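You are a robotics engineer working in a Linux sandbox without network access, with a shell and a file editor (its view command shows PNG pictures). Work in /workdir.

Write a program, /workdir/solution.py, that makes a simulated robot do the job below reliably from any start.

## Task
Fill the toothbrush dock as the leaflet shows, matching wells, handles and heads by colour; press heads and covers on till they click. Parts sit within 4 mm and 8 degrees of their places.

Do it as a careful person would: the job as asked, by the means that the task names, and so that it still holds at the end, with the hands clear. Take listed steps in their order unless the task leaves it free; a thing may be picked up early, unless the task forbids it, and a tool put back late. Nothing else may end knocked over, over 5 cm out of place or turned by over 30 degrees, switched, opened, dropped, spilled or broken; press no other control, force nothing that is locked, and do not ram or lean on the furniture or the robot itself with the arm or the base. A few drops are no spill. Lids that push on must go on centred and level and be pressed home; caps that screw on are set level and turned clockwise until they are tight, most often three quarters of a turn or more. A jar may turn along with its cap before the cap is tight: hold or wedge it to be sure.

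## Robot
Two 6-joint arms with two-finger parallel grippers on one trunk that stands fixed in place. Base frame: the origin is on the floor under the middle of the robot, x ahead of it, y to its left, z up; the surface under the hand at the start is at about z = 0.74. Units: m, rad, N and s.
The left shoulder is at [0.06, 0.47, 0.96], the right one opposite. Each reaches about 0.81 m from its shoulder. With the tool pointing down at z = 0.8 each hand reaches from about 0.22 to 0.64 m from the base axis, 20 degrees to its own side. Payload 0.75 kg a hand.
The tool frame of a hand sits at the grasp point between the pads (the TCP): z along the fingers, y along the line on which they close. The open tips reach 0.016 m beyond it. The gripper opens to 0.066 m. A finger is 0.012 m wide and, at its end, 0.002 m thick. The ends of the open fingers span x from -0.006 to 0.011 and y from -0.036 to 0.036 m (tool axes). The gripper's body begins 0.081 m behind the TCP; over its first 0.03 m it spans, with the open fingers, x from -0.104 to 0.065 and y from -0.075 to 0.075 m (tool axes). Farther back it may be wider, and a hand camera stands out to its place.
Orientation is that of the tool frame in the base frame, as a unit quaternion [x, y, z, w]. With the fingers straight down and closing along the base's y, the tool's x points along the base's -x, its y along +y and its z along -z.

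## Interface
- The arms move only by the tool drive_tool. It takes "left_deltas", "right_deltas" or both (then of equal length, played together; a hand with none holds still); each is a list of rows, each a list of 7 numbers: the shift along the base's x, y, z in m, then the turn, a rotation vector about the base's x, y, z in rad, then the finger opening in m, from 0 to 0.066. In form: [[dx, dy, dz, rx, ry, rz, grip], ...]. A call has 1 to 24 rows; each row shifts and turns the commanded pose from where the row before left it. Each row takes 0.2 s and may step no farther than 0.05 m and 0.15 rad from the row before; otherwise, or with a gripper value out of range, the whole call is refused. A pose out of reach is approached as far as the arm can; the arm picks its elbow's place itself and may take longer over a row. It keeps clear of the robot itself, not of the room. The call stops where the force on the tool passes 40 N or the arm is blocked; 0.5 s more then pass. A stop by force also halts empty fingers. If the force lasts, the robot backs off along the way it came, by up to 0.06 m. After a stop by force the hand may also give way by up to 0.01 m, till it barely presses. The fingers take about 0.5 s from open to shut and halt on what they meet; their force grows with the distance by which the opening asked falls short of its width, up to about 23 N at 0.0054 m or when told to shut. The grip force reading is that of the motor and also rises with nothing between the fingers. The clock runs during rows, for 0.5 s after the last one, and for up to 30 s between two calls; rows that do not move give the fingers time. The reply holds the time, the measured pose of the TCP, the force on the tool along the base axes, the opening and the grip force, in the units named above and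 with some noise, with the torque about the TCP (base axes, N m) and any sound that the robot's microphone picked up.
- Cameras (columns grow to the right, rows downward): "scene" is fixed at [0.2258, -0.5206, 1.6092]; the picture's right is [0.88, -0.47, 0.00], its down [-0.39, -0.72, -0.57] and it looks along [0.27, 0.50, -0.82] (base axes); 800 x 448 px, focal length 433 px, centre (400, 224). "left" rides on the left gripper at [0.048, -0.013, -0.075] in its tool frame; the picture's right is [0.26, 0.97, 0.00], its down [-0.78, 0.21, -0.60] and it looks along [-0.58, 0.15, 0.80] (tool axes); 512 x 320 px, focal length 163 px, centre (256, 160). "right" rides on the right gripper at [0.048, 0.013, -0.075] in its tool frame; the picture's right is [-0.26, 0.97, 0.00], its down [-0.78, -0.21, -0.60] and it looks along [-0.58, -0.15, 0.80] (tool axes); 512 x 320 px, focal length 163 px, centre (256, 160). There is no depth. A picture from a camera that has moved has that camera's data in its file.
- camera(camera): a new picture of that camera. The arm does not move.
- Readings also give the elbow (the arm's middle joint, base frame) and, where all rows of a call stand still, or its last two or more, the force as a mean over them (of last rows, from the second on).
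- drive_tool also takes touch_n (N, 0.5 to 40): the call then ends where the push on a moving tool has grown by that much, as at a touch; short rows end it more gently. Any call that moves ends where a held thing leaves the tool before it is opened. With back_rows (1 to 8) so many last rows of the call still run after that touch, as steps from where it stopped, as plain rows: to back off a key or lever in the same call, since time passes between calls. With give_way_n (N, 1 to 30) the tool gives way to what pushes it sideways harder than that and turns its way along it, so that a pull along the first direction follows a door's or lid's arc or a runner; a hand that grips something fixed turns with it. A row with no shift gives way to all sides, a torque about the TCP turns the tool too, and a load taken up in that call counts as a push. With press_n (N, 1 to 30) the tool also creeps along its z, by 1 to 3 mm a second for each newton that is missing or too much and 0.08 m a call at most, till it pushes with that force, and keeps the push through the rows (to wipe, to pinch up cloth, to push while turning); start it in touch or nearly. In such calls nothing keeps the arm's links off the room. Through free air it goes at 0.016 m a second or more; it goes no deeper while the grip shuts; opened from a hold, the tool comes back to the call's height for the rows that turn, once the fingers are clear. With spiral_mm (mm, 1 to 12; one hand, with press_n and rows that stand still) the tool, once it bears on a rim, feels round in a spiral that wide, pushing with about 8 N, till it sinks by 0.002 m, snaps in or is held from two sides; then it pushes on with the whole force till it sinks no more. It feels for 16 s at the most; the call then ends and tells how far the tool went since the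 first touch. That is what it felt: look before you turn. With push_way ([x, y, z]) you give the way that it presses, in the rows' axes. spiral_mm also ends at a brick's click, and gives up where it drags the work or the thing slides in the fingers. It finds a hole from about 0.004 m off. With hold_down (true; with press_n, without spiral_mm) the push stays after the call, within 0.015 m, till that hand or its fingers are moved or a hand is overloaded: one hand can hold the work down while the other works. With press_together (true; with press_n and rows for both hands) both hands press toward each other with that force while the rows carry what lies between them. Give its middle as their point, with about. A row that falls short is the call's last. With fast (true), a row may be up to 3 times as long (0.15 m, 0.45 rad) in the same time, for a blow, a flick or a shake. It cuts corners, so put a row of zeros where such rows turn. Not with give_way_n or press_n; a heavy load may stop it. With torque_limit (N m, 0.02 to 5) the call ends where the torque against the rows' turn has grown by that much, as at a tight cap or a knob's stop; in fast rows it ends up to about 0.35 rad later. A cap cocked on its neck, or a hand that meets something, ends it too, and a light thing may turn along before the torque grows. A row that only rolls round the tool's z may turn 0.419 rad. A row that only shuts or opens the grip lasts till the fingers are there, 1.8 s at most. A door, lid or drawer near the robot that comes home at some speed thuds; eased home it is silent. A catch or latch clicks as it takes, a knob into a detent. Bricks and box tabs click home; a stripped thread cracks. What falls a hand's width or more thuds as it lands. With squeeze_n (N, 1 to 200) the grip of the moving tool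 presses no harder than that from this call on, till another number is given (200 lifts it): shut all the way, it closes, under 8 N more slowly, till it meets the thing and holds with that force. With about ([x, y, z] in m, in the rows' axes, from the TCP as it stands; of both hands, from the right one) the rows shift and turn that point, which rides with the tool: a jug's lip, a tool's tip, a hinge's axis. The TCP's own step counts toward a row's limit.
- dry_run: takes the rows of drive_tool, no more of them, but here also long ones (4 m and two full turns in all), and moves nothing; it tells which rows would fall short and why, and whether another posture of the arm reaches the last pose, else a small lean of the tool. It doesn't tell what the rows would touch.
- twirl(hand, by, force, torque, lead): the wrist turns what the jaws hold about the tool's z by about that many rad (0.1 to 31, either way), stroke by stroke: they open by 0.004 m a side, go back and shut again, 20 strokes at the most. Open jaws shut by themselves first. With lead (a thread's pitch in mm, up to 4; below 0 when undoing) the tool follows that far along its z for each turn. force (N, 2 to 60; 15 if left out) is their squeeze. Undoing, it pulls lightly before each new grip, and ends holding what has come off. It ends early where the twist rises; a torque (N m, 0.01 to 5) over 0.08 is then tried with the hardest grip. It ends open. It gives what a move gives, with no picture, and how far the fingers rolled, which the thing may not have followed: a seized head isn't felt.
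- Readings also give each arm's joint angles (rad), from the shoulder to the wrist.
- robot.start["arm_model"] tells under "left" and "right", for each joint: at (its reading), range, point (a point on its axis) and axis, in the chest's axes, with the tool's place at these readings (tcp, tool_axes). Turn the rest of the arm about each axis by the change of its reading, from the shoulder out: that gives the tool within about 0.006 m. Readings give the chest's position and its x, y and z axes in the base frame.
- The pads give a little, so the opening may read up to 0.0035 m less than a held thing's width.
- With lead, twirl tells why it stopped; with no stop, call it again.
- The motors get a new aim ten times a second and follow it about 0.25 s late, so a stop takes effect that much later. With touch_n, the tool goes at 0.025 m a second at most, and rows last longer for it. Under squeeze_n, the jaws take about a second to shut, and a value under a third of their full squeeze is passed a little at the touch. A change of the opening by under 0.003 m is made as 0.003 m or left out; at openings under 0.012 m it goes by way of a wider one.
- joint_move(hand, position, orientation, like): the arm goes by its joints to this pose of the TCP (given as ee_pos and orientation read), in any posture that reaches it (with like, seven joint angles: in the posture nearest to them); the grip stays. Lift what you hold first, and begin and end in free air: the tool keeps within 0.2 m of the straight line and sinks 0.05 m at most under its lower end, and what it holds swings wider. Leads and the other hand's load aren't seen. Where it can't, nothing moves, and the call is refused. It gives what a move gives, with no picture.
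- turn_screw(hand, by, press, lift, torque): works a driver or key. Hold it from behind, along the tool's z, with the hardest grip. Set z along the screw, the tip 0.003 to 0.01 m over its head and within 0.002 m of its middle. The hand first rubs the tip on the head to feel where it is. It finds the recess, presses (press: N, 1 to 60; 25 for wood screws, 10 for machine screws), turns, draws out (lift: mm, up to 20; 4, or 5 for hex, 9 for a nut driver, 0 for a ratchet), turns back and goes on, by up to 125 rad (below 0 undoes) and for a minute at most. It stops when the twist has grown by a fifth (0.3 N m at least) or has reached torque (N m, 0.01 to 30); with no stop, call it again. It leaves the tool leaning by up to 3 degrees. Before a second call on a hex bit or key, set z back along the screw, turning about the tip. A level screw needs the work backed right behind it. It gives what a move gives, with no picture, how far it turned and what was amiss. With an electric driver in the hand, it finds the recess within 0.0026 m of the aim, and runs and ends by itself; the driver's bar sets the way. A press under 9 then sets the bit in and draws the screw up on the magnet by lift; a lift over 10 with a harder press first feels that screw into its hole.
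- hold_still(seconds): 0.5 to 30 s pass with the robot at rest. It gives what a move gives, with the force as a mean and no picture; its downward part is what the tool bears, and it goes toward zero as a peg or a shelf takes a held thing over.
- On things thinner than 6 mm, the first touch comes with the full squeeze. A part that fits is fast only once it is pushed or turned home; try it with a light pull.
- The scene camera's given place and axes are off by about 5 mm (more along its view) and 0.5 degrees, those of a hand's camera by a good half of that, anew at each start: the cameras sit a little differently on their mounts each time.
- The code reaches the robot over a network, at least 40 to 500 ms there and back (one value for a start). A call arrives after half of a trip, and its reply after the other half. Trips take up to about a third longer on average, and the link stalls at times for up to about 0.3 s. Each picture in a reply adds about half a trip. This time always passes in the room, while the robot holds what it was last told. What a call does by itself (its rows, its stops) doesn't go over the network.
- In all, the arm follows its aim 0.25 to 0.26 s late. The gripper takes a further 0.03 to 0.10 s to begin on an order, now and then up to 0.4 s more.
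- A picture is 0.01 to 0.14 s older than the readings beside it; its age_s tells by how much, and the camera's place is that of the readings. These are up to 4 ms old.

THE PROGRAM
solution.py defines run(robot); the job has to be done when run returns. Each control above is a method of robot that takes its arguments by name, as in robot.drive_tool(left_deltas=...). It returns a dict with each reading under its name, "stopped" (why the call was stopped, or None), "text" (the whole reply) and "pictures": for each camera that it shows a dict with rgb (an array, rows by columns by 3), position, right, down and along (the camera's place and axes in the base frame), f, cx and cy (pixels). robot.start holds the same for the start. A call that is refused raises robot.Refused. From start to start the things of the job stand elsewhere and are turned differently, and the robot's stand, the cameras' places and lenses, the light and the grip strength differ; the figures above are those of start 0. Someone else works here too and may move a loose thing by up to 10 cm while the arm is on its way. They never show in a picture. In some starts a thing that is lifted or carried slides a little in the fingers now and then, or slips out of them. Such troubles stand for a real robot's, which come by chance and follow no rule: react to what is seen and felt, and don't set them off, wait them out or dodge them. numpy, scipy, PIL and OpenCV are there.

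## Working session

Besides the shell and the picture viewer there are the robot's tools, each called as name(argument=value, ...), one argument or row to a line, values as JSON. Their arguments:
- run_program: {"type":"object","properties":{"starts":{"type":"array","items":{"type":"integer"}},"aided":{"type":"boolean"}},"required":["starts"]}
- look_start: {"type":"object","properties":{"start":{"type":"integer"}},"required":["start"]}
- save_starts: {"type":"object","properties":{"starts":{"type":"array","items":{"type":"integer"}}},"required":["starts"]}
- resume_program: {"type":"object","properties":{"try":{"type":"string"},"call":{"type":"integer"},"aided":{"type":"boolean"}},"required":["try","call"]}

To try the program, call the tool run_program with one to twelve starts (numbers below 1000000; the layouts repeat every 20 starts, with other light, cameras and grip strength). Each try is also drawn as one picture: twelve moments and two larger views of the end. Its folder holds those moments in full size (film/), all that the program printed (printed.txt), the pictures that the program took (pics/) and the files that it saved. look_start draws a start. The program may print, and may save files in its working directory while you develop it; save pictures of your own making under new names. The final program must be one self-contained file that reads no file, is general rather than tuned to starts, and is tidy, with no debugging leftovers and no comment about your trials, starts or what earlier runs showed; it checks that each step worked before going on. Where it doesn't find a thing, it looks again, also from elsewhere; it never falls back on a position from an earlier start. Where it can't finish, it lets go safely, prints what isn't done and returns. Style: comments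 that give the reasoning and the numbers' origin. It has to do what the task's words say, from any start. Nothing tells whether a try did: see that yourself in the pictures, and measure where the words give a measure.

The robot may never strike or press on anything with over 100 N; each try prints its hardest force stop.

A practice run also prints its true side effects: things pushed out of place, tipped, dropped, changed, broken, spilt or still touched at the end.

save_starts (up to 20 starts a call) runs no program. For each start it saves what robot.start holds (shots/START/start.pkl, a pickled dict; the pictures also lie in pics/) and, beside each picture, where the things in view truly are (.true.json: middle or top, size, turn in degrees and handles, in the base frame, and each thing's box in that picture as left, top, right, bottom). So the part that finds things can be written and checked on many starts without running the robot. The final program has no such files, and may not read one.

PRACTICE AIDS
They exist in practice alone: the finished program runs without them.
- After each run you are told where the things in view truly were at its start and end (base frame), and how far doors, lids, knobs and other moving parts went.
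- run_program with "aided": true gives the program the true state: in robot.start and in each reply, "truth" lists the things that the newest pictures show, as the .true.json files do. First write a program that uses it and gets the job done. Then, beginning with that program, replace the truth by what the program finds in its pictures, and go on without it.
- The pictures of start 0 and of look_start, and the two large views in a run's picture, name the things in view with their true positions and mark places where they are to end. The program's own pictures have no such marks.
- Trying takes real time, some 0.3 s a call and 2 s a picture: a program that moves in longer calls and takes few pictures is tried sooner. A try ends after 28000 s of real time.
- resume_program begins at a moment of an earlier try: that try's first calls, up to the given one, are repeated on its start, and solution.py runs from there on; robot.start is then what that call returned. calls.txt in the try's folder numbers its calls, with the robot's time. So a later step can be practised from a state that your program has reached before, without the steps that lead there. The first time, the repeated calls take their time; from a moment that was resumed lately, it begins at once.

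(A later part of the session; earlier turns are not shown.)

```bash
cd /workdir && cat src/c_vision.py
```

```text
# ---------------------------------------------------------------- pictures

def step(value, softness):
    return 1 / (1 + np.exp(-np.clip(value / softness, -30, 30)))


def tones(rgb):
    """Redness, blueness and brightness as logarithms, so that shade changes only the last."""
    red, green, blue = np.moveaxis(np.log(np.maximum(rgb, 0) + 0.04), -1, 0)
    return red - green, blue - green, (red + green + blue) / 3


# How much a pixel has each look, from its tones relative to the table's grey. The bounds lie midway between the
# measured tones of a look and those of its nearest neighbour (yellow and wood, pink and red, clear and table).
LOOKS = {
    "blue": lambda r, b, light: step(b - r - 0.27, 0.05) * step(b - 0.15, 0.04),
    "pink": lambda r, b, light: step(r - 0.24, 0.04) * step(b + 0.08, 0.04) * step(0.85 - r + b, 0.06),
    "green": lambda r, b, light: step(-r - 0.15, 0.05) * step(-b - 0.15, 0.05),
    "yellow": lambda r, b, light: step(-b - 0.45 - 3 * np.maximum(r - 0.2, 0), 0.06) * step(r + 0.05, 0.05),
    "red": lambda r, b, light: step(r - b - 0.8, 0.06) * step(b + 0.35, 0.05),
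    "wood": lambda r, b, light: step(r - 0.12, 0.04) * step(0.5 - r, 0.04) * step(-b - 0.2, 0.04),
    "white": lambda r, b, light: step(light + 0.7, 0.1) * step(0.3 - np.hypot(r - 0.08, b + 0.05), 0.04),
    "pale": lambda r, b, light: step(light + 1.35, 0.1) * step(0.3 - np.hypot(r - 0.05, b + 0.05), 0.04),
    "bright": lambda r, b, light: step(light - 0.05, 0.07) * step(0.3 - np.hypot(r - 0.08, b + 0.05), 0.04),
    "clear": lambda r, b, light: step(b - r - 0.06, 0.02) * step(0.27 - b + r, 0.05) * step(light + 0.8, 0.1),
    "grey": lambda r, b, light: step(light + 1.05, 0.08) * step(-0.33 - light, 0.04) * step(0.15 - np.hypot(r, b), 0.03),
    "dark": lambda r, b, light: step(-0.6 - light, 0.1) * step(0.3 - np.hypot(r, b), 0.05),
    "black": lambda r, b, light: step(-1.35 - light, 0.1) * step(0.3 - np.hypot(r, b), 0.05),
}
GAMMA = 1.6


def given_pose(picture):
    axes = np.stack([picture["right"], picture["down"], picture["along"]], 1)
    return np.array(picture["position"]), turn(turn_vector(axes))


class View:
    """One picture, with the arms' joints and openings at its time. `position` and `axes` are the camera's pose: at
    first as given, then as the model has it."""

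    def __init__(self, camera, picture, joints, widths, grey=None):
        self.camera, self.joints, self.widths = camera, dict(joints), dict(widths)
        self.rgb, self.focal = picture["rgb"], picture["f"]
        self.centre = np.array([picture["cx"], picture["cy"]]) - 0.5
        self.position, self.axes = self.given = given_pose(picture)
        self.grey = self.table_colour(grey)
        self.image = (self.rgb / self.grey).astype(np.float32)

    def table_colour(self, otherwise):
        """The colour of the lit table top, which takes out the camera's cast and the light's."""
        grid = np.mgrid[0.28:0.68:40j, -0.55:0.55:90j].reshape(2, -1).T
        pixels, seen = self.project(np.c_[grid, np.full(len(grid), TABLE)])
        colours = self.rgb[tuple(pixels[seen].astype(int).T[::-1])].astype(float)
        colours = colours[(colours.min(1) > 0.72 * colours.max(1)) & (colours.min(1) > 55)]
        if len(colours) < 40:
            return np.full(3, 170.0) if otherwise is None else otherwise
        return np.median(colours[colours.sum(1) >= np.percentile(colours.sum(1), 40)], 0)

    def project(self, points, border=0):
        """Pixels of points in the base frame, and whether they lie in the picture."""
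        local = (points - self.position) @ self.axes
        pixels = self.centre + self.focal * local[..., :2] / np.maximum(local[..., 2:], MM)
        size = np.array(self.rgb.shape[1::-1]) - 1
        return pixels, (local[..., 2] > 0.02) & ((pixels >= border) & (pixels <= size - border)).all(-1)

    def gradient(self, points, normals):
        """How far each point's pixel moves along its normal when the point moves along x, y and z."""
        local = (points - self.position) @ self.axes
        sloped = np.c_[normals, -(normals * local[:, :2]).sum(1) / local[:, 2]]
        return sloped @ self.axes.T * self.focal / local[:, 2:]

    def find_edges(self, pixels, normals, looks, reach):
        """Searches `reach` pixels to both sides of each point for a step from its look to something else. Gives the
        offset along the normal, whether a step was found, and whether the robot's black is in the way."""
        offsets = np.arange(-2 * np.ceil(reach.max()) - 7, 2 * np.ceil(reach.max()) + 8) / 2
        line = pixels[:, None] + offsets[:, None] * normals[:, None]
        beside = normals[:, None, ::-1] * [-0.8, 0.8]
        colours = sum(cv2.remap(self.image, (line + k * beside).astype(np.float32), None, cv2.INTER_CUBIC,
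                                borderMode=cv2.BORDER_REPLICATE) for k in (-1, 0, 1)) / 3
        shades = np.array(tones(colours))
        match = np.zeros(colours.shape[:2])
        for look in set(looks):
            match[looks == look] = LOOKS[look](*shades[:, looks == look])
        black = LOOKS["black"](*shades) * (looks != "dark")[:, None]

        def shifted(values, samples):
            return values[:, 5 + samples:len(offsets) - 5 + samples]

        # The lens blurs light, not the picture's gamma-coded values; in those a bright thing would seem swollen.
        light = np.maximum(colours, 0) ** GAMMA
        slope = np.linalg.norm(shifted(light, 1) - shifted(light, -1)
                               + (shifted(light, 2) - shifted(light, -2)) / 2, axis=2)
        inside = np.maximum(shifted(match, -3), shifted(match, -4))
        evidence = inside * (1 - np.minimum(shifted(match, 3), shifted(match, 4)))
        # A clear cover takes on the colour of what lies behind it, but is always bluer than that.
        blue = shades[1] - shades[0]
        bluer = step(shifted(blue, -4) - shifted(blue, 4) - 0.05, 0.015) * step(0.5 - np.abs(shifted(blue, -4)), 0.05)
        # White is told from the table's grey only where it is the brighter.
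        brighter = inside * step(shifted(shades[2], -3) - shifted(shades[2], 4) - 0.12, 0.03)
        evidence = np.where((looks == "white")[:, None], np.maximum(evidence, brighter), evidence)
        contrast = np.linalg.norm([shifted(shade, -3) - shifted(shade, 3) for shade in shades], axis=0)
        evidence = np.where((looks == "pale")[:, None], inside * step(contrast - 0.13, 0.03), evidence)
        evidence = np.where((looks == "clear")[:, None], bluer, evidence) * (1 - shifted(black, 4))
        offsets = offsets[6:-6]
        before, here, after = slope[:, :-2], slope[:, 1:-1], slope[:, 2:]
        near = np.exp(-0.5 * (offsets / reach[:, None]) ** 2) * (np.abs(offsets) <= reach[:, None])
        score = ((here >= before) & (here > after)) * evidence[:, 1:-1] * here ** 0.3 * near
        best = np.arange(len(pixels)), score.argmax(1)
        curve = np.minimum(before[best] - 2 * here[best] + after[best], -1e-9)
        found = (score[best] > 0) & (evidence[:, 1:-1][best] > 0.35)
        middle = black.shape[1] // 2
        blocked = black[:, middle - 4:middle + 5].max(1) > 0.5
        return offsets[best[1]] + found * 0.25 * (before[best] - after[best]) / curve, found, blocked


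# ---------------------------------------------------------------- the model

# Spread of each arm's errors: six joint zeros (the task's 2 to 6 degrees at the tool lie mostly in the wrist), the
# shift and tilt of its foot, and the shift and turn of its camera. Then the scene camera's shift and turn.
ARM_DOUBT = np.r_[0.02, 0.025, 0.025, 0.05, 0.04, 0.05, [4 * MM] * 3, 0.006, 0.006, [3 * MM] * 3, [0.004] * 3]
ERROR_DOUBT = np.r_[ARM_DOUBT, ARM_DOUBT, [7 * MM] * 3, [0.01] * 3]
CAMERA_COLUMNS = {"left": np.arange(17), "right": np.arange(17, 34), "scene": np.arange(34, 40)}
# An edge is found to 0.1 to 0.2 px, but neighbours err alike, so each counts for less. A whole edge may also seem
# swollen by blur, and a whole picture may be off by what the arm crept since it was taken.
EDGE_DOUBT, SWELL_DOUBT = 0.4, 0.25
PICTURE_DOUBT = np.r_[[0.12 * MM] * 3, [0.0005] * 3]


def unseen(fits, due):
    """Whether too little of a thing's outline was found for it to be there. Where a thing is, half or more of the
    points that are due fit; up to a quarter may fit by chance where it is not."""
    return fits < 0.3 * due - 10


def well_seen(fits, due):
    return fits > max(0.4 * due, 25)


class Edges:
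    """The edge points of one view: `local` in the frame of their `owner`, the index of a thing (-1: the fingers), and
    the line in the picture (`normals`, `distance`) that each was found on."""

    def __init__(self, **columns):
        self.__dict__.update(columns)

    def only(self, keep):
        return Edges(**{name: values[keep] for name, values in self.__dict__.items()})


class Model:
    """Extended Kalman filter over the errors of arms and cameras and the poses of the things (six columns each)."""

    def __init__(self):
        self.errors, self.cov, self.things = 0 * ERROR_DOUBT, np.diag(ERROR_DOUBT ** 2), []

    def add(self, thing, doubt):
        thing.columns, thing.doubt = len(self.cov) + np.arange(6), doubt
        self.cov = np.pad(self.cov, (0, 6))
        self.things.append(thing)
        self.loosen(thing, doubt)
        return thing

    def remove(self, thing):
        self.cov = np.delete(np.delete(self.cov, thing.columns, 0), thing.columns, 1)
        self.things.remove(thing)
        for index, other in enumerate(self.things):
            other.columns = len(self.errors) + 6 * index + np.arange(6)

    def loosen(self, thing, doubt):
        """Adds doubt about a thing's shifts and turns, in the frame that its pose is kept in. It turns about its foot
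        or, if it is held, about the pads. Gives the changes of the estimate that the doubts stand for."""
        spread = np.zeros((len(self.cov), 6))
        spread[thing.columns] = twists(PADS - thing.position if thing.hand else np.zeros(3), EYE) * doubt
        self.cov = self.cov + spread @ spread.T
        return spread

    def forget(self, thing, which):
        """Makes some of a thing's six coordinates certain at their present values."""
        self.cov[thing.columns[which]] = self.cov[:, thing.columns[which]] = 0

    def true_chain(self, hand, q):
        """As chain(), but where the arm truly is at these readings."""
        errors = self.errors[CAMERA_COLUMNS[hand]]
        position, axes, points, ways = chain(hand, q + errors[:6])
        tilt = turn([*errors[9:11], 0])
        foot = SHOULDER[hand] + errors[6:9] - tilt @ SHOULDER[hand]
        return foot + position @ tilt.T, tilt @ axes, foot + points @ tilt.T, ways @ tilt.T

    def joints_for(self, hand, position, axes, like=None):
        """The readings at which the tool truly has this pose."""
        errors = self.errors[CAMERA_COLUMNS[hand]]
        tilt = turn([*errors[9:11], 0])
        upright = SHOULDER[hand] + (position - SHOULDER[hand] - errors[6:9]) @ tilt
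        return solve_joints(hand, upright, tilt.T @ axes, like) - errors[:6]

    def tool(self, hand, q):
        """Position, axes and twists (how it moves with each column) of a tool; pose() and aim() give the same."""
        position, axes, points, ways = self.true_chain(hand, q)
        motion = np.zeros((6, len(self.cov)))
        motion[:, CAMERA_COLUMNS[hand][:11]] = np.hstack([np.hstack([np.cross(points, ways), ways]).T,
                                                          twists(SHOULDER[hand], EYE)[:, :5]])
        return position, axes, motion

    def frame(self, hand, joints):
        return self.tool(hand, joints[hand]) if hand else (np.zeros(3), EYE, np.zeros((6, len(self.cov))))

    def pose(self, thing, joints):
        origin, axes, motion = self.frame(thing.hand, joints)
        position = origin + axes @ thing.position
        motion[:, thing.columns] = twists(position, axes)
        return position, axes @ thing.axes, motion

    def aim(self, view):
        """Sets the view's camera pose from the present errors."""
        columns = CAMERA_COLUMNS[view.camera][-6:]
        hand = view.camera if view.camera in SIDE else None
        origin, axes, motion = self.frame(hand, view.joints)
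        offset, mount = camera_mount(hand) if hand else view.given
        view.position = origin + axes @ (offset + self.errors[columns[:3]])
        view.axes = axes @ turn(self.errors[columns[3:]]) @ mount
        motion[:, columns] = twists(view.position, axes)
        return view.position, view.axes, motion

    def hand_over(self, thing, hand, joints):
        """From now on the thing rides with this hand, or with none."""
        position, axes, motion = self.pose(thing, joints)
        origin, frame, carried = self.frame(hand, joints)
        change = np.eye(len(self.cov))
        change[thing.columns] = np.linalg.solve(twists(position, frame), motion - carried)
        self.cov = change @ self.cov @ change.T
        thing.hand, thing.position, thing.axes = hand, (position - origin) @ frame, frame.T @ axes

    def snapshot(self):
        return self.errors, [(thing.position, thing.axes) for thing in self.things]

    def restore(self, snapshot, change):
        self.errors = snapshot[0] + change[:len(self.errors)]
        for thing, (position, axes) in zip(self.things, snapshot[1]):
            thing.position = position + change[thing.columns[:3]]
            thing.axes = turn(change[thing.columns[3:]]) @ axes

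    def poses(self, view):
        """The poses of all things at a view's time, and last that of the tool that the camera rides on."""
        own = view.camera if view.camera in SIDE else None
        return [self.pose(thing, view.joints) for thing in self.things] + [self.frame(own, view.joints)]

    def linearise(self, view, edges):
        """Each edge point's pixel, how it moves along its normal with each column, and how with the camera alone."""
        poses, camera = self.poses(view), self.aim(view)[2]
        points = np.zeros_like(edges.local)
        rows, jitter = np.zeros((len(points), len(self.cov))), np.zeros((len(points), 6))
        for owner in np.unique(edges.owner):
            mine, (position, axes, motion) = edges.owner == owner, poses[owner]
            points[mine] = position + edges.local[mine] @ axes.T
            gradient = view.gradient(points[mine], edges.normals[mine])
            lever = np.c_[gradient, np.cross(points[mine], gradient)]
            rows[mine] = lever @ (motion - camera)
            if owner >= 0 and self.things[owner].hand != view.camera:
                jitter[mine] = lever @ twists(view.position, EYE)
        return view.project(points)[0], rows, jitter

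    def hidden(self, view, points, poses, slack=0.4 * MM):
        """Which points an arm or a thing hides from the view."""
        hidden = np.zeros(len(points), bool)
        for hand in SIDE:
            centres, radii = arm_balls(self, hand, view.joints[hand][None], view.widths[hand])
            hidden |= behind(view.position, points, centres[0], radii)
        for thing, (position, axes, _) in zip(self.things, poses):
            hidden |= thing.solid.hides((view.position - position) @ axes, (points - position) @ axes, slack)
        return hidden

    def expect(self, view, only):
        """The edge points that the view should show, of all things or of those in `only`."""
        self.aim(view)
        poses, pieces = self.poses(view), []
        for owner, (thing, (position, axes, _)) in enumerate(zip(self.things, poses)):
            if only is None or thing in only:
                eye = (view.position - position) @ axes
                pieces += [(owner, edge) for surface in thing.surfaces for edge in surface.outline(eye)]
        if view.widths.get(view.camera, 0) > OPEN - MM:
            pieces += [(-1, edge) for edge in finger_outline(view.widths[view.camera])]
        if not pieces:
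            return None
        counts = [len(edge[0]) for _, edge in pieces]
        owner = np.repeat([index for index, _ in pieces], counts)
        local, tangents, outward = (np.concatenate([edge[k] for _, edge in pieces]) for k in range(3))
        axes = np.array([pose[1] for pose in poses])[owner]
        points = np.array([pose[0] for pose in poses])[owner] + np.einsum("nij,nj->ni", axes, local)
        pixels, seen = view.project(points, border=4)
        along, out = (view.project(points + 0.1 * MM * np.einsum("nij,nj->ni", axes, unit(way)))[0] - pixels
                      for way in (tangents, outward))
        normals = unit(along[:, ::-1] * [-1, 1])
        across = (normals * out).sum(1)
        # An edge is of no use where its samples crowd, or where 5 mm of the thing fill less than 1.5 pixels.
        seen &= (np.abs(across) > 0.03) & (np.linalg.norm(along, axis=1) > 0.02)
        seen[seen] &= ~self.hidden(view, points[seen], poses) | (owner[seen] < 0)
        edges = Edges(owner=owner, local=local, normals=normals * np.sign(across)[:, None],
                      group=np.repeat(np.arange(len(pieces)), counts),
                      looks=np.repeat([edge[3] for _, edge in pieces], counts))
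        return edges.only(seen) if seen.any() else None

    def measure(self, view, cov, limit, only):
        """Seeks each expected edge as far as its doubt goes, within `limit` pixels."""
        edges = self.expect(view, only)
        if edges is not None:
            pixels, rows, _ = self.linearise(view, edges)
            edges.reach = np.clip(2.5 * np.sqrt(np.abs((rows @ cov * rows).sum(1))), 2, limit)
            edges.offset, edges.found, edges.blocked = view.find_edges(pixels, edges.normals, edges.looks, edges.reach)
            edges.distance = (pixels * edges.normals).sum(1) + edges.offset
        return edges

    def measure_all(self, views, cov, limit, only=None):
        measured = [(view, self.measure(view, cov, limit, only)) for view in views]
        return [(view, edges) for view, edges in measured if edges is not None]

    def weigh(self, view, edges, change):
        """What one view's edges add to the normal equations, with its swell and jitter eliminated."""
        pixels, rows, jitter = self.linearise(view, edges)
        miss = edges.distance - (pixels * edges.normals).sum(1)
        scale = np.maximum(edges.reach / 4, EDGE_DOUBT)
        weights = 1 / (scale ** 2 + miss ** 2)
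        nuisance = np.c_[jitter * PICTURE_DOUBT, SWELL_DOUBT * (edges.group[:, None] == np.unique(edges.group))]
        both = np.c_[rows, miss + rows @ change]
        mixed = nuisance.T @ (both * weights[:, None])
        inner = nuisance.T @ (nuisance * weights[:, None]) + np.eye(nuisance.shape[1])
        return both.T @ (both * weights[:, None]) - mixed.T @ np.linalg.solve(inner, mixed)

    def support(self, measured):
        """For each thing, how many of its edge points fit, and how many should have."""
        counts = np.zeros((len(self.things) + 1, 2))
        for _, edges in measured:
            fits = edges.found & (np.abs(edges.offset) < 1)
            np.add.at(counts, edges.owner, np.c_[fits, fits | ~edges.blocked & ~np.isin(edges.looks, ("white", "pale"))])
        return dict(zip(self.things, counts))

    def solve(self, measured, start, change):
        """One Gauss-Newton step from the estimate `start` + `change`. Gives the new change and its covariance."""
        total = np.zeros((len(change) + 1,) * 2)
        for view, edges in measured:
            if len(edges.owner):
                total += self.weigh(view, edges, change)
        cov = np.linalg.solve(np.eye(len(change)) + self.cov @ total[:-1, :-1], self.cov)
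        change = cov @ total[:-1, -1]
        self.restore(start, change)
        return change, (cov + cov.T) / 2

    def fit(self, views, limits, only, start, change):
        """Fits the things to the views from the estimate `start` + `change` on, searching less far in each round. A
        thing whose outline is not found is left as it was and does not sway the rest."""
        self.restore(start, change)
        for limit in (*limits, limits[-1]):
            measured = self.measure_all(views, self.cov, limit, only)
            support = self.support(measured)
            doubted = [index for index, (fits, due) in enumerate(support.values())
                       if limit == limits[-1] and fits < max(0.25 * due, 4)]
            measured = [(view, edges.only(edges.found & ~np.isin(edges.owner, doubted))) for view, edges in measured]
            for _ in range(2):
                change, cov = self.solve(measured, start, change)
        return support, change, cov

    def update(self, views, limits, only=None, afresh=False):
        """Takes the views into the estimate and returns the support of each thing. With `afresh` all that earlier
        fits have told is dropped, except as a place to start from, so that no view counts twice."""
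        start, change = self.snapshot(), np.zeros(len(self.cov))
        if afresh:
            change[:len(ERROR_DOUBT)] = self.errors
            start = 0 * ERROR_DOUBT, start[1]
            self.cov = np.diag(np.concatenate([ERROR_DOUBT, *(thing.doubt for thing in self.things)]) ** 2)
        support, _, self.cov = self.fit(views, limits, only, start, change)
        for view in views:
            self.aim(view)
        return support

    def worst_fit(self, views):
        """The share of the outlines that fit, in the view where it is least; one that shows little has no say."""
        counts = [sum(self.support([pair]).values()) for pair in self.measure_all(views, self.cov, 2)]
        return min((fits + 30) / (due + 30) for fits, due in counts)

    def calibrate(self, views):
        """Fits arms and cameras afresh. Errors that cancel in most postures may leave one view some 10 pixels off, so
        the search goes that far, and twice. The faint covers would only mislead it."""
        for _ in range(2):
            self.update(views, (20, 14, 9, 5, 3, 2), [thing for thing in self.things if thing.kind != "cover"], True)

    def pursue(self, views, thing, doubt, rng):
        """As update(), for one part that may have moved farther than an edge can be told from its neighbours: the
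        fit starts from several poses. One away from the expected pose has to be clearly better to be believed."""
        spread, start, best = self.loosen(thing, doubt), self.snapshot(), None
        for attempt, size in enumerate(np.repeat([0, 1, 2], [1, 6, 8])):
            support, change, cov = self.fit(views, (10, 5, 2), [thing], start, spread @ rng.normal(size=6) * size)
            fits, due = support[thing]
            score = fits - 0.3 * due - 5 * size
            if best is None or score > best[0] and well_seen(fits, due):
                best = score, (fits, due), change, cov
            if best[1][0] > (0.8 - 0.02 * attempt) * best[1][1] + 5:
                break
        self.restore(start, best[2])
        self.cov = best[3]
        return best[1]
```

```bash
cd /workdir && cat src/e_motion.py
```

```text
# ---------------------------------------------------------------- moving the arms

# Each joint sags by SAG times the torque of a kilogram at the elbow, at the wrist and in the hand (rad per kg m), and
# friction stops it short of its command by PLAY and a share of that sag. Fitted to commands and readings; what is left
# is random, about 0.003 rad a joint or 1 mm at the tool.
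SAG = np.array([[0, 0, 0], [15, 8, 28], [0, 24, 12], [0, 0, 77], [0, 0, 36], [0, 0, 0]]) * 1e-3
PLAY = np.array([5.2, 2.8, 6.3, 3.7, 3.7, 5.3]) * 1e-3
PLAY_SHARE = np.array([0, 0.51, 0.23, 0.1, 0.1, 0])
# The joints' stiffness (N m per rad), from the force readings while pressing on the table.
STIFFNESS = np.array([85, 240, 215, 50, 100, 50])
# drive_tool's limits, less a tenth.
ROWS, ROW_SHIFT, ROW_TURN = 24, 0.045, 0.135
# The wrist pitches through its straight posture between these angles: five rows, none of which ends or halves there.
WRIST_BAND = np.array([-0.25, 0.2])


def sag(hand, q):
    _, axes, points, ways = chain(hand, q)
    masses = np.array([points[2], points[3], points[3] + 0.1 * axes[:, 2]])
    return np.einsum("jmk,jk,jm->j", np.cross(masses - points[:, None], -UP), ways, SAG)


def play(hand, q):
    return PLAY + PLAY_SHARE * np.abs(sag(hand, q))


def legs(start, end):
    """The postures between which the joints move evenly. In the straight wrist two axes coincide, and rows, which
    steer the tool, no longer steer the joints; so the wrist pitches through that posture while all else waits."""
    if start[4] * np.sign(end[4]) > 0.15:
        return [start, end]
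    band = np.tile(start + (end - start) * np.clip(start[4] / (start[4] - end[4] + 1e-9), 0, 1), (2, 1))
    band[:, 4] = np.clip(np.sign(end[4]) * WRIST_BAND, *sorted([start[4], end[4]]))
    return [start, *band, end]


class Rig:
    """The two arms. Poses are given as the joint readings wanted; drive_tool's rows add to the last command, so the
    command is tracked here, as joint angles too."""

    def __init__(self, robot):
        self.robot = robot
        self.joints, self.widths, self.command, self.grey = {}, {}, {}, {}
        self.grip = dict.fromkeys(SIDE, OPEN)
        self.adrift = set(SIDE)
        self.clicks = 0
        self.trim = {hand: np.zeros(6) for hand in SIDE}
        self.offset = {hand: np.zeros(3) for hand in SIDE}
        self.note(robot.start)

    def note(self, reply):
        self.reply = reply
        self.clicks += any(sound in str(reply.get("heard")) for sound in ("snap", "click"))
        for hand in SIDE:
            axes = Rotation.from_quat(reply[hand + "_orientation"]).as_matrix()
            self.joints[hand] = refine_joints(hand, np.delete(reply[hand + "_joint angles"], 2),
                                              reply[hand + "_ee_pos"] + self.offset[hand], axes, (0.001, 0.2 * MM, 0.0015))
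            self.widths[hand] = reply[hand + "_width"]

    def look(self, *cameras):
        """New views. A hand's picture tells its pose more finely than the readings, whose offset is learnt here."""
        pictures = {camera: self.robot.camera(camera=camera)["pictures"][camera] for camera in cameras}
        for hand in set(cameras) & set(SIDE):
            (position, axes), (offset, mount) = given_pose(pictures[hand]), camera_mount(hand)
            axes = axes @ mount.T
            position = position - axes @ offset
            self.joints[hand] = refine_joints(hand, self.joints[hand], position, axes, (0.01, 0.05 * MM, 1e-4))
            self.offset[hand] += 0.3 * (position - self.reply[hand + "_ee_pos"] - self.offset[hand])
        views = [View(camera, pictures[camera], self.joints, self.widths, self.grey.get(camera)) for camera in cameras]
        self.grey.update({view.camera: view.grey for view in views})
        return views

    def rest(self, hand, q):
        """The command that holds the arm at q with no help from friction, so that it does not creep."""
        return q - sag(hand, q) - self.trim[hand]

    def anchor(self, hand, q):
        """Goes to q by joint_move, which also sets the command anew."""
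        command = self.rest(hand, q)
        position, axes = chain(hand, command)[:2]
        self.accept(hand, command, self.robot.joint_move(
            hand=hand, position=position.tolist(), orientation=Rotation.from_matrix(axes).as_quat().tolist(),
            like=np.insert(command, 2, 0).tolist()))
        self.adrift.discard(hand)

    def accept(self, hand, command, reply):
        """Notes a move's reply. A move that was cut short leaves the command about where the tool is."""
        self.note(reply)
        self.command[hand] = command
        if reply["stopped"] or "out of reach" in reply["text"]:
            self.command[hand] = self.joints[hand]
            self.adrift.add(hand)
            raise Trouble(f"the {hand} arm fell short: {reply['stopped'] or 'out of reach'}")

    def send(self, hand, commands):
        """Plays joint commands, one a row, with more rows between those that lie too far apart."""
        commands = [q for leg in zip([self.command[hand], *commands], commands) for q in self.rows_between(hand, *leg, 1)]
        for first in range(0, len(commands), ROWS):
            batch = commands[first:first + ROWS]
            positions, axes = chain(hand, np.array([self.command[hand], *batch]))[:2]
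            rows = np.c_[np.diff(positions, axis=0), turn_vector(axes[1:] @ np.swapaxes(axes[:-1], 1, 2)),
                         np.full(len(batch), self.grip[hand])]
            self.accept(hand, batch[-1], self.robot.drive_tool(**{hand + "_deltas": rows.tolist()}))

    def rows_between(self, hand, start, end, pace):
        """Joint angles on the straight way in joint space, at most `pace` times a full row apart."""
        positions, axes = chain(hand, np.linspace(start, end, 9))[:2]
        turns = turn_vector(axes[1:] @ np.swapaxes(axes[:-1], 1, 2))
        need = max(np.linalg.norm(np.diff(positions, axis=0), axis=1).max() / ROW_SHIFT,
                   np.linalg.norm(turns, axis=1).max() / ROW_TURN, np.abs(end - start).max() / 8 / 0.2)
        return list(np.linspace(start, end, int(8 * need / pace) + 2)[1:])

    def glide(self, hand, path, pace=0.7, learn=True):
        """Follows joint waypoints. Each joint's command leads by its play, and comes back to rest at the end."""
        commands, here = [], self.joints[hand]
        for goal in path:
            lead = play(hand, goal) * np.clip((goal - here) / 0.0008, -1, 1)
            commands += [self.rest(hand, q) + lead for q in self.rows_between(hand, here, goal, pace)]
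            here = goal
        # The last row is spread over four, or the arm would swing past its goal.
        last = commands.pop()
        commands += [last + share * ((commands[-1] if commands else self.command[hand]) - last) for share in (0.4, 0.12, 0, 0)]
        self.send(hand, commands + [self.rest(hand, here)])
        if learn:
            self.trim[hand] += 0.2 * np.clip(self.joints[hand] - here, -0.005, 0.005)

    def follow(self, hand, path):
        """Follows joint waypoints through free air; tells whether the arm got there."""
        try:
            self.glide(hand, [q for leg in zip([self.joints[hand], *path], path) for q in legs(*leg)[1:]])
        except Trouble:
            if self.reply["stopped"]:
                raise
        if np.abs(self.joints[hand] - path[-1]).max() > 0.1:
            self.adrift.add(hand)
        return hand not in self.adrift

    def push(self, hand, q, force):
        """Leans from the posture q on what the tool touches. The arm is several times stiffer one way than
        another, so press_n or a command straight down would push sideways about as hard as down and drag the dock;
        here each joint is led on by just the torque that this force needs."""
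        command = self.rest(hand, q) + force @ jacobian(hand, q)[:3] / STIFFNESS
        self.send(hand, self.rows_between(hand, self.command[hand], command, 0.12) + [command])

    def fingers(self, hand, width):
        self.grip[hand] = float(np.clip(width, 0, OPEN))
        self.send(hand, [self.command[hand]])
```

```bash
cd /workdir && cat src/f_planning.py
```

```text
# ---------------------------------------------------------------- planning

# Cylinders (height, radius in mm) that enclose each part.
BULK = {"handle": ((121, 14), (139, 2)), "head": ((68, 7.5),), "cover": ((84, 13),), "pump": ((126, 17),)}
# The heads' board has a row of pegs for covers and a row of pins for heads (x, y, height and radius in mm).
PEGS = np.array([[x, y, 19, radius] for x in (-75, -25, 25, 75) for y, radius in ((32, 10), (-32, 2))]) * MM
# In passing the hand keeps this far from things, and farther from the other arm, which the robot guards itself.
MARGIN, ARM_MARGIN = 0.02, 0.05


def strain(q):
    """How awkward a posture is: 0 if easy, infinite near a joint's end, a stretched elbow or a straight wrist."""
    room = np.concatenate([q - JOINT_LOW, JOINT_HIGH - q, q[..., 2:3] - STRAIGHT - 0.2, np.abs(q[..., 4:5]) - 0.1], -1)
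    return np.where((room > 0.12).all(-1), (np.maximum(0.4 - room, 0) ** 2).sum(-1) * 12, np.inf)


class World:
    """What one arm has to keep clear of: the table, the things but those in `ignore`, what stands round the work, and
    the other arm at the postures in `others`."""

    def __init__(self, model, hand, others=(), ignore=(), extra=()):
        self.model, self.hand = model, hand
        things = [thing for thing in (*model.things, *extra) if not thing.hand and thing not in ignore]
        self.boxes = [thing for thing in things if thing.kind in BOXES]
        rods = [[*thing.position, *thing.axes[:, 2], height * MM, radius * MM]
                for thing in things for height, radius in BULK.get(thing.kind, ())]
        rods += [[*(thing.position + thing.axes[:, :2] @ peg[:2]), *UP, *peg[2:]] for thing in things for peg in thing.pegs]
        self.rods = np.reshape(rods, (-1, 8))
        self.far, self.far_aside = free_depths(model)
        load = next((thing for thing in model.things if thing.hand == OTHER[hand]), None)
        centres, radii = arm_balls(model, OTHER[hand], np.reshape(others, (-1, 6)), OPEN, load)
        large = radii > 3 * MM
        self.balls = centres[:, large].reshape(-1, 3), np.tile(radii[large], len(centres))

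    def distance(self, points):
        """From each of n points to the things; negative inside."""
        nearest = np.full(len(points), np.inf)
        for box in self.boxes:
            beyond = np.abs((points - box.position) @ box.axes - box.solid.centre) - box.solid.half
            nearest = np.minimum(nearest, np.linalg.norm(np.maximum(beyond, 0), axis=1) + np.minimum(beyond.max(1), 0))
        feet, ways, (lengths, radii) = self.rods[:, :3], self.rods[:, 3:6], self.rods[:, 6:].T
        along = points @ ways.T - (feet * ways).sum(1)
        out = np.sqrt(np.abs(spatial.distance.cdist(points, feet, "sqeuclidean") - along ** 2)) - radii
        along = np.maximum(-along, along - lengths)
        rods = np.where((along > 0) & (out > 0), np.hypot(along, out), np.maximum(along, out))
        return np.minimum(nearest, rods.min(1, initial=np.inf))

    def room(self, points):
        """From each point to the table, the robot's own deck (to x = 0.22, 0.1 m high, as dry_run tells), the leaflet
        (0.27 m high and leaning back), and a layer of 0.12 m beside the leaflet where other things may lie."""
        x, y, height = np.moveaxis(points - TABLE * UP, -1, 0)
        deck = np.maximum(x - 0.22, height - 0.1)
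        leaflet = np.maximum.reduce([self.far + 0.35 * height - x, height - 0.27, np.abs(y) - 0.33])
        beside = np.maximum.reduce([self.far_aside + 0.02 - x, height - 0.12, 0.29 - np.abs(y)])
        return np.minimum.reduce([height, deck, leaflet, beside])

    def apart(self, centres, radii):
        """From the balls of each posture to the other arm, less what its margin exceeds the usual one by."""
        centres, radii = centres[:, radii > 3 * MM], radii[radii > 3 * MM]
        gaps = spatial.distance.cdist(centres.reshape(-1, 3), self.balls[0]) - self.balls[1]
        return (gaps.min(1, initial=np.inf).reshape(centres.shape[:2]) - radii).min(1) - ARM_MARGIN + MARGIN

    def clearance(self, q, width, load=None):
        """The least gap at each of n postures; minus infinity for those out of reach."""
        gaps, width = np.full(len(q), -np.inf), np.broadcast_to(width, len(q))
        valid = np.nonzero(~np.isnan(q).any(1))[0]
        for batch in np.array_split(valid, len(valid) // 100 + 1):
            centres, radii = arm_balls(self.model, self.hand, q[batch], width[batch], load)
            gap = np.minimum(self.distance(centres.reshape(-1, 3)).reshape(centres.shape[:2]), self.room(centres)) - radii
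            gaps[batch] = np.minimum(gap.min(1), self.apart(centres, radii))
        return gaps

    def route(self, start, goal, width, load, rng):
        """Joint waypoints that keep the margin, except near the two ends, where it has to grow from what it is there;
        None if there are none. They are chosen among postures above and behind the ends and some random high ones."""
        ends = np.array([start, goal])
        spots, axes = chain(self.hand, ends)[:2]
        gaps = self.clearance(ends, width, load)

        def roomy(q):
            need = (gaps - 1.5 * MM + 0.15 * spatial.distance.cdist(chain(self.hand, q)[0], spots)).min(1)
            return self.clearance(q, width, load) >= np.minimum(need, MARGIN)

        def free(one, other):
            return all(roomy(np.linspace(a, b, int(np.abs(b - a) @ [50, 50, 40, 20, 20, 8]) + 2)).all()
                       for a, b in itertools.pairwise(legs(one, other)))

        if free(start, goal):
            return [goal]
        nodes = []
        for q, spot, tool in zip(ends, spots, axes):
            shifts = [length * way for length in (0.04, 0.08, 0.14) for way in (UP, -tool[:, 2], UP - tool[:, 2])]
            nodes += [*solve_joints(self.hand, spot + shifts, np.tile(tool, (9, 1, 1)), q),
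                      *(q + np.outer((0.15, 0.3, 0.5), [0, -1, 0.3, 0, 0, 0]))]
            nodes += [np.r_[waist, -0.4, 1.6, q[3:]] for waist in np.linspace(start[0], goal[0], 3)]
        nodes += list(start + rng.random((30, 1)) * (goal - start) + [0, -0.4, 0, 0, 0, 0] + 0.3 * rng.normal(size=(30, 6)))
        nodes = np.array(nodes)[np.isfinite(strain(np.array(nodes)))]
        nodes = np.concatenate([ends, nodes[roomy(nodes)]])
        lengths = spatial.distance.cdist(nodes, nodes, "chebyshev") + 0.1
        checked = set()
        for _ in range(400):
            onward = csgraph.dijkstra(lengths, indices=1, return_predecessors=True)[1]
            if onward[0] < 0:
                break
            path = [0]
            while path[-1] != 1:
                path.append(onward[path[-1]])
            for one, other in zip(path, path[1:]):
                if (one, other) not in checked and not free(nodes[one], nodes[other]):
                    lengths[one, other] = lengths[other, one] = np.inf
                    break
                checked.add((one, other))
            else:
                return list(nodes[path[1:]])
        return None


# Where along its axis a part may be held (mm, the best first), and where in the tool frame its axis may lie.
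GRIP_HEIGHTS = {"handle": (85, 97, 70), "head": (15, 19), "cover": (58, 68, 46, 75, 34), "pump": (78, 88, 62, 115)}
GRIP_POINTS = np.array([[2.5, 0, 3], [3.5, 0, 8.5], [4, 0, 11.5]]) * MM
# The fingers come in with this gap on each side and leave with that one, over this way; a part is lifted this high.
TAKING_GAP, LEAVING_GAP, STAND_OFF, LIFT = 5 * MM, 2.5 * MM, 0.06, 0.045


class Hold:
    """Ways to hold a part: its foot and its axis in the tool frame, and how much each is disliked. The part's lower
    end points to the tool's +x side, where the camera sees it, or along the fingers."""

    def __init__(self, feet, ways, cost=0):
        self.feet, self.ways, self.cost = np.atleast_2d(feet), np.atleast_2d(ways), cost

    @classmethod
    def all_for(cls, kind):
        rows = [(point - height * MM * way, way, 0.1 * rank ** 2 + 0.15 * depth ** 3 + 0.5 * (slant * DEG - 0.7) ** 2)
                for rank, height in enumerate(GRIP_HEIGHTS[kind]) for depth, point in enumerate(GRIP_POINTS)
                for slant in range(20, 125, 10) for way in [-about(1, slant * DEG)[:, 2]]]
        return cls(*(np.array(column) for column in zip(*rows)))

    @classmethod
    def of(cls, part):
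        return cls(part.position, part.axes[:, 2])

    def one(self, index):
        return Hold(self.feet[index], self.ways[index])

    def heights(self):
        """Where on the part the pads are."""
        return ((GRIP_POINTS[1] - self.feet) * self.ways).sum(1)

    def widths(self, part):
        return 2 * np.interp(self.heights() - 4 * MM, part.solid.z, part.solid.r.clip(0.6 * part.radius))

    def tool_poses(self, foot, way, spins):
        """The tool poses, for each hold and each spin about the part's axis, at which the part has this pose."""
        axes = frame_along(way) @ about(2, spins) @ np.swapaxes(frame_along(self.ways), 1, 2)[:, None]
        return foot - (axes @ self.feet[:, None, :, None])[..., 0], axes

    def aligned(self, axes, foot, way):
        """The tool pose nearest to these axes at which the part has this pose."""
        axes = swing(axes @ self.ways[0], way) @ axes
        return foot - axes @ self.feet[0], axes


def stances(world, part, holds, foot, way, rise, gap, spins):
    """For each hold the best posture with the part at this pose, and its cost. The same motions serve to take a part
    and to set it down: along the fingers with them open by `gap`, and up by `rise` with them shut."""
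    positions, axes = holds.tool_poses(foot, way, np.arange(spins) * 2 * np.pi / spins)
    shape, positions, axes = positions.shape[:2], positions.reshape(-1, 3), axes.reshape(-1, 3, 3)
    widths = np.repeat(holds.widths(part), spins) + 2 * gap
    q = world.model.joints_for(world.hand, positions, axes)
    awkward, tight = strain(q), np.full(len(q), np.inf)
    for back, up in ((0, 0), (0, 1), (1, 0), (0.25, 0), (0.55, 0), (0, 0.4)):
        live = np.isfinite(awkward) & (tight > -4 * MM)
        there = world.model.joints_for(world.hand, positions[live] - back * STAND_OFF * axes[live, :, 2] + up * rise * UP,
                                       axes[live], q[live])
        awkward[live] = np.maximum(awkward[live], strain(there) + 10 * (np.abs(there - q[live]).max(1) > 0.9))
        tight[live] = np.minimum(tight[live], world.clearance(there, OPEN if back == 1 else widths[live]))
    cost = awkward + (np.maximum(8 * MM - tight, 0) / (4 * MM)) ** 2 + 0.1 * q[:, 3] ** 2 + 0.03 * q[:, 5] ** 2
    cost = np.where(np.isfinite(awkward) & (tight > -4 * MM), cost, np.inf).reshape(shape)
    # Held far from its middle, a part that is not upright would swing down between the pads.
    cost += ((np.abs(holds.heights() - part.length / 2) > 0.04) * 20 * (1 - way[2]))[:, None]
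    best = np.arange(shape[0]), cost.argmin(1)
    return cost[best], q.reshape(*shape, 6)[best]


def viewpoint(world, now, points, blinds, beside):
    """A posture from which the hand's camera sees the points well: near, clear of the balls in `blinds`, at right
    angles to the direction `beside` that they are seen from already, and not far from the posture `now`."""
    # The part of the picture that the fingers leave free lies 7 to 18 degrees from the tool's z, toward its -x.
    heading, tilt, sideways, pitch, distance = (grid.ravel() for grid in np.meshgrid(
        np.arange(0, 360, 15), (30, 45, 60, 75), (-30, -10, 10, 30), (-7, -18), (0.17, 0.22, 0.28, 0.36, 0.46)))
    axes, (offset, mount) = tool_axes(heading * DEG, tilt * DEG), camera_mount(world.hand)
    sight = (axes @ about(0, sideways * DEG) @ about(1, pitch * DEG))[..., 2]
    eyes = points.mean(0) - distance[:, None] * sight
    q = world.model.joints_for(world.hand, eyes - axes @ offset, axes)
    live = np.isfinite(strain(q))
    live[live] = world.clearance(q[live], OPEN) > MARGIN + 5 * MM
    if not live.any():
        return None
    q, axes, eyes, sight, distance = q[live], axes[live], eyes[live], sight[live], distance[live]
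    rays, (centres, radii) = (points - eyes[:, None]) @ axes, hand_balls(world.hand, OPEN)
    # The picture spans 1.57 by 0.98 focal lengths to each side; a sixth of that is left as a border.
    hidden = (np.abs(rays @ mount[:, :2]) > [1.3, 0.82] * (rays @ mount[:, 2:])).any(2)
    hidden |= behind(offset, offset + rays, centres[0], radii + 4 * MM)
    lines = points[:, None] + np.linspace(0.022, 0.16, 24)[:, None] * unit(eyes[:, None] - points)[:, :, None]
    lines, shape = lines.reshape(-1, 3), lines.shape[:3]
    gaps = np.minimum(world.distance(lines), (spatial.distance.cdist(lines, blinds[0][0]) - blinds[1]).min(1))
    hidden |= gaps.reshape(shape).min(2) < 4 * MM
    cost = (8 * distance + 5 * hidden.mean(1) + 2 * (unit(sight[:, :2]) @ unit(beside[:2])) ** 2 + sight[:, 2] ** 2
            + 0.5 * strain(q) + 0.3 * np.abs(q - now).max(1))
    return q[cost.argmin()]


def hook(model, spots, ignore):
    """The hand, and its posture at the first spot, whose shut fingertips can pass all the spots most nearly upright."""
    heading, tilt = (grid.ravel() * DEG for grid in np.meshgrid(np.arange(-90, 91, 15), (0, 10, 20, 30)))
    axes, options = tool_axes(heading, tilt), []
    for hand in SIDE:
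        q = np.array([model.joints_for(hand, spot - axes @ PADS, axes) for spot in spots])
        gaps = World(model, hand, (), ignore).clearance(q.reshape(-1, 6), 0).reshape(q.shape[:2]).min(0)
        cost = np.where(gaps > 0.01, strain(q).max(0) + 2 * tilt + np.ptp(q, axis=0).max(1), np.inf)
        options.append((cost.min(), hand, q[0, cost.argmin()]))
    cost, hand, q = min(options, key=lambda option: option[0])
    return (hand, q) if cost < np.inf else None


# Heights of a part's foot over its seat (mm): the first is just clear of what it goes into or onto. The arm goes down
# from one to the next and checks that it got there, so that a part on a rim is never pushed more than 4 mm.
STAGES = {"handle": (29, 19, 2), "pump": (29, 19, 2), "head": (23, 14, 10), "cover": (82, 72, 13, 5)}
# Heights on a handle at which its head and its cover sit.
SEAT_HEIGHT = {"head": 120.7 * MM, "cover": 111.7 * MM}
# A plan that costs less than this has room everywhere and needs no awkward posture; a stop on the table costs extra.
EASY, STOP_COST = 2.5, 2
Plan = collections.namedtuple("Plan", "cost hand hold here there")


class Seat(collections.namedtuple("Seat", "kind colour carrier")):
    """The place of one part: a well of the dock, or the top of a handle."""

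    def pose(self):
        """Foot and axis of the part when it is home."""
        position, axes = self.carrier.position, self.carrier.axes
        if self.kind in SEAT_HEIGHT:
            return position + SEAT_HEIGHT[self.kind] * axes[:, 2], axes[:, 2]
        well = WELLS[self.carrier.colour.index(self.colour) if self.colour else 4]
        return position + axes @ [well, 0, BOXES["dock"][2] - WELL_DEPTH], UP

    def filling(self):
        foot, way = self.pose()
        return Thing(self.kind, self.colour, foot, frame_along(way))


class Planner:
    """Chooses the next move for one kind of part, as things stand. `whim` adds chance to the choice of hold, so that a
    move that has failed is not repeated just so."""

    def __init__(self, model, joints, kind, rng, whim):
        self.model, self.joints, self.shape = model, joints, Thing(kind, None, np.zeros(3), EYE)
        self.holds = Hold.all_for(kind)
        self.holds.cost = self.holds.cost + whim * rng.random(len(self.holds.cost))
        for part in model.things:
            if part.hand and part.kind == kind:
                self.holds = Hold(np.vstack([self.holds.feet, part.position]), np.vstack([self.holds.ways, part.axes[:, 2]]),
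                                  np.r_[self.holds.cost, EASY])
        self.taking, self.seating = functools.cache(self.taking), functools.cache(self.seating)

    def postures(self, foot, way, ignore, extra=(), rise=LIFT, gap=TAKING_GAP, spins=30):
        """For each hand the costs and postures of all holds with the part at this pose."""
        return {hand: stances(World(self.model, hand, (), ignore, extra), self.shape, self.holds, foot, way, rise, gap, spins)
                for hand in SIDE}

    def taking(self, part):
        if part.hand:
            count = len(self.holds.cost)
            return {part.hand: (np.r_[np.full(count - 1, np.inf), -EASY], [self.joints[part.hand]] * count)}
        return self.postures(part.position, part.axes[:, 2], [part])

    def seating(self, seat, filled=frozenset()):
        foot, way = seat.pose()
        # A part that is on its seat but not home is in nobody's way.
        there = [part for part in self.model.things if part.kind == seat.kind and np.linalg.norm(part.position - foot) < 0.02]
        return self.postures(foot, way, there, [other.filling() for other in filled], STAGES[seat.kind][0] * MM, LEAVING_GAP,
                             30 if filled else 90)

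    def join(self, taking, setting):
        """The best hand and hold for both ends of a move."""
        plans = []
        for hand in taking:
            costs = self.holds.cost + taking[hand][0] + setting[hand][0]
            index = costs.argmin()
            plans.append(Plan(costs[index], hand, self.holds.one(index), taking[hand][1][index], setting[hand][1][index]))
        return min(plans, key=lambda plan: plan.cost)

    def order(self, seats):
        """The seats in the order to fill them: the last is the one that is easiest to reach between all the others."""
        seats, order = list(seats), []
        while len(seats) > 1:
            last = min(seats, key=lambda seat: min((self.holds.cost + costs).min() for costs, _ in
                                                   self.seating(seat, frozenset(seats) - {seat}).values()))
            seats.remove(last)
            order.insert(0, last)
        return seats + order

    def stops(self, part, near):
        """Poses in which the part can stand or lie free on the table, the best places first."""
        spots = np.mgrid[0.33:0.57:9j, -0.42:0.42:29j, TABLE:TABLE:1j].reshape(3, -1).T
        room = World(self.model, "left", ignore=[part]).distance(spots + 0.01 * UP)
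        liking = np.minimum(room, 0.1) - 0.15 * np.abs(spots[:, 1] - near[1]) - 0.15 * np.abs(spots[:, 0] - 0.42)
        for _ in range(10):
            best = liking.argmax()
            if room[best] > 0.045:
                yield spots[best], UP
            if room[best] > part.length / 2 + 0.02:
                for way in about(2, np.arange(0, 360, 60) * DEG)[..., 0]:
                    yield spots[best] + part.radius * UP - part.length / 2 * way, way
            liking[np.linalg.norm(spots - spots[best], axis=1) < 0.07] = -np.inf

    def by_stop(self, part, seat):
        """The cost of a move to a free place on the table and one from there to the seat (if there is one yet), the
        plan of the first, and the pose at the stop. Standing is liked better than lying, for it does not roll."""
        dock = next(thing for thing in self.model.things if thing.kind == "dock")
        goal = seat.pose()[0] if seat else dock.position
        stops = list(self.stops(part, (self.model.pose(part, self.joints)[0] + 2 * goal) / 3))
        best = np.inf, None, None
        for count, stop in enumerate(sorted(stops[:30], key=lambda stop: -stop[1][2]) + stops[30:]):
            postures = self.postures(*stop, [part])
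            plan = self.join(self.taking(part), postures)
            cost = plan.cost + 1 - stop[1][2] + (self.join(postures, self.seating(seat)).cost if seat else 0)
            if cost < best[0]:
                best = cost, plan, stop
            if best[0] < EASY + 0.15 * count:
                break
        return best

    def next_move(self, seats, parts):
        """The part, its seat, the plan, and the stop on the table if the plan leads to one; None if there is no way."""
        best = np.inf, None
        for rank, seat in enumerate(self.order(seats)):
            plans = sorted(((self.join(self.taking(part), self.seating(seat)), part) for part in parts
                            if part.colour == seat.colour), key=lambda option: option[0].cost)
            options = [(plan.cost, (part, seat, plan, None)) for plan, part in plans]
            if plans and plans[0][0].cost > EASY + STOP_COST:
                part = min((part for _, part in plans), key=lambda part: min(costs.min() for costs, _ in self.taking(part).values()))
                cost, plan, stop = self.by_stop(part, seat)
                options.append((cost + STOP_COST, (part, seat, plan, stop)))
            for cost, move in options:
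                if cost + 4 * rank < best[0]:
                    best = cost + 4 * rank, move
            if best[0] < 4 * (rank + 1) + EASY:
                break
        return best[1]
```

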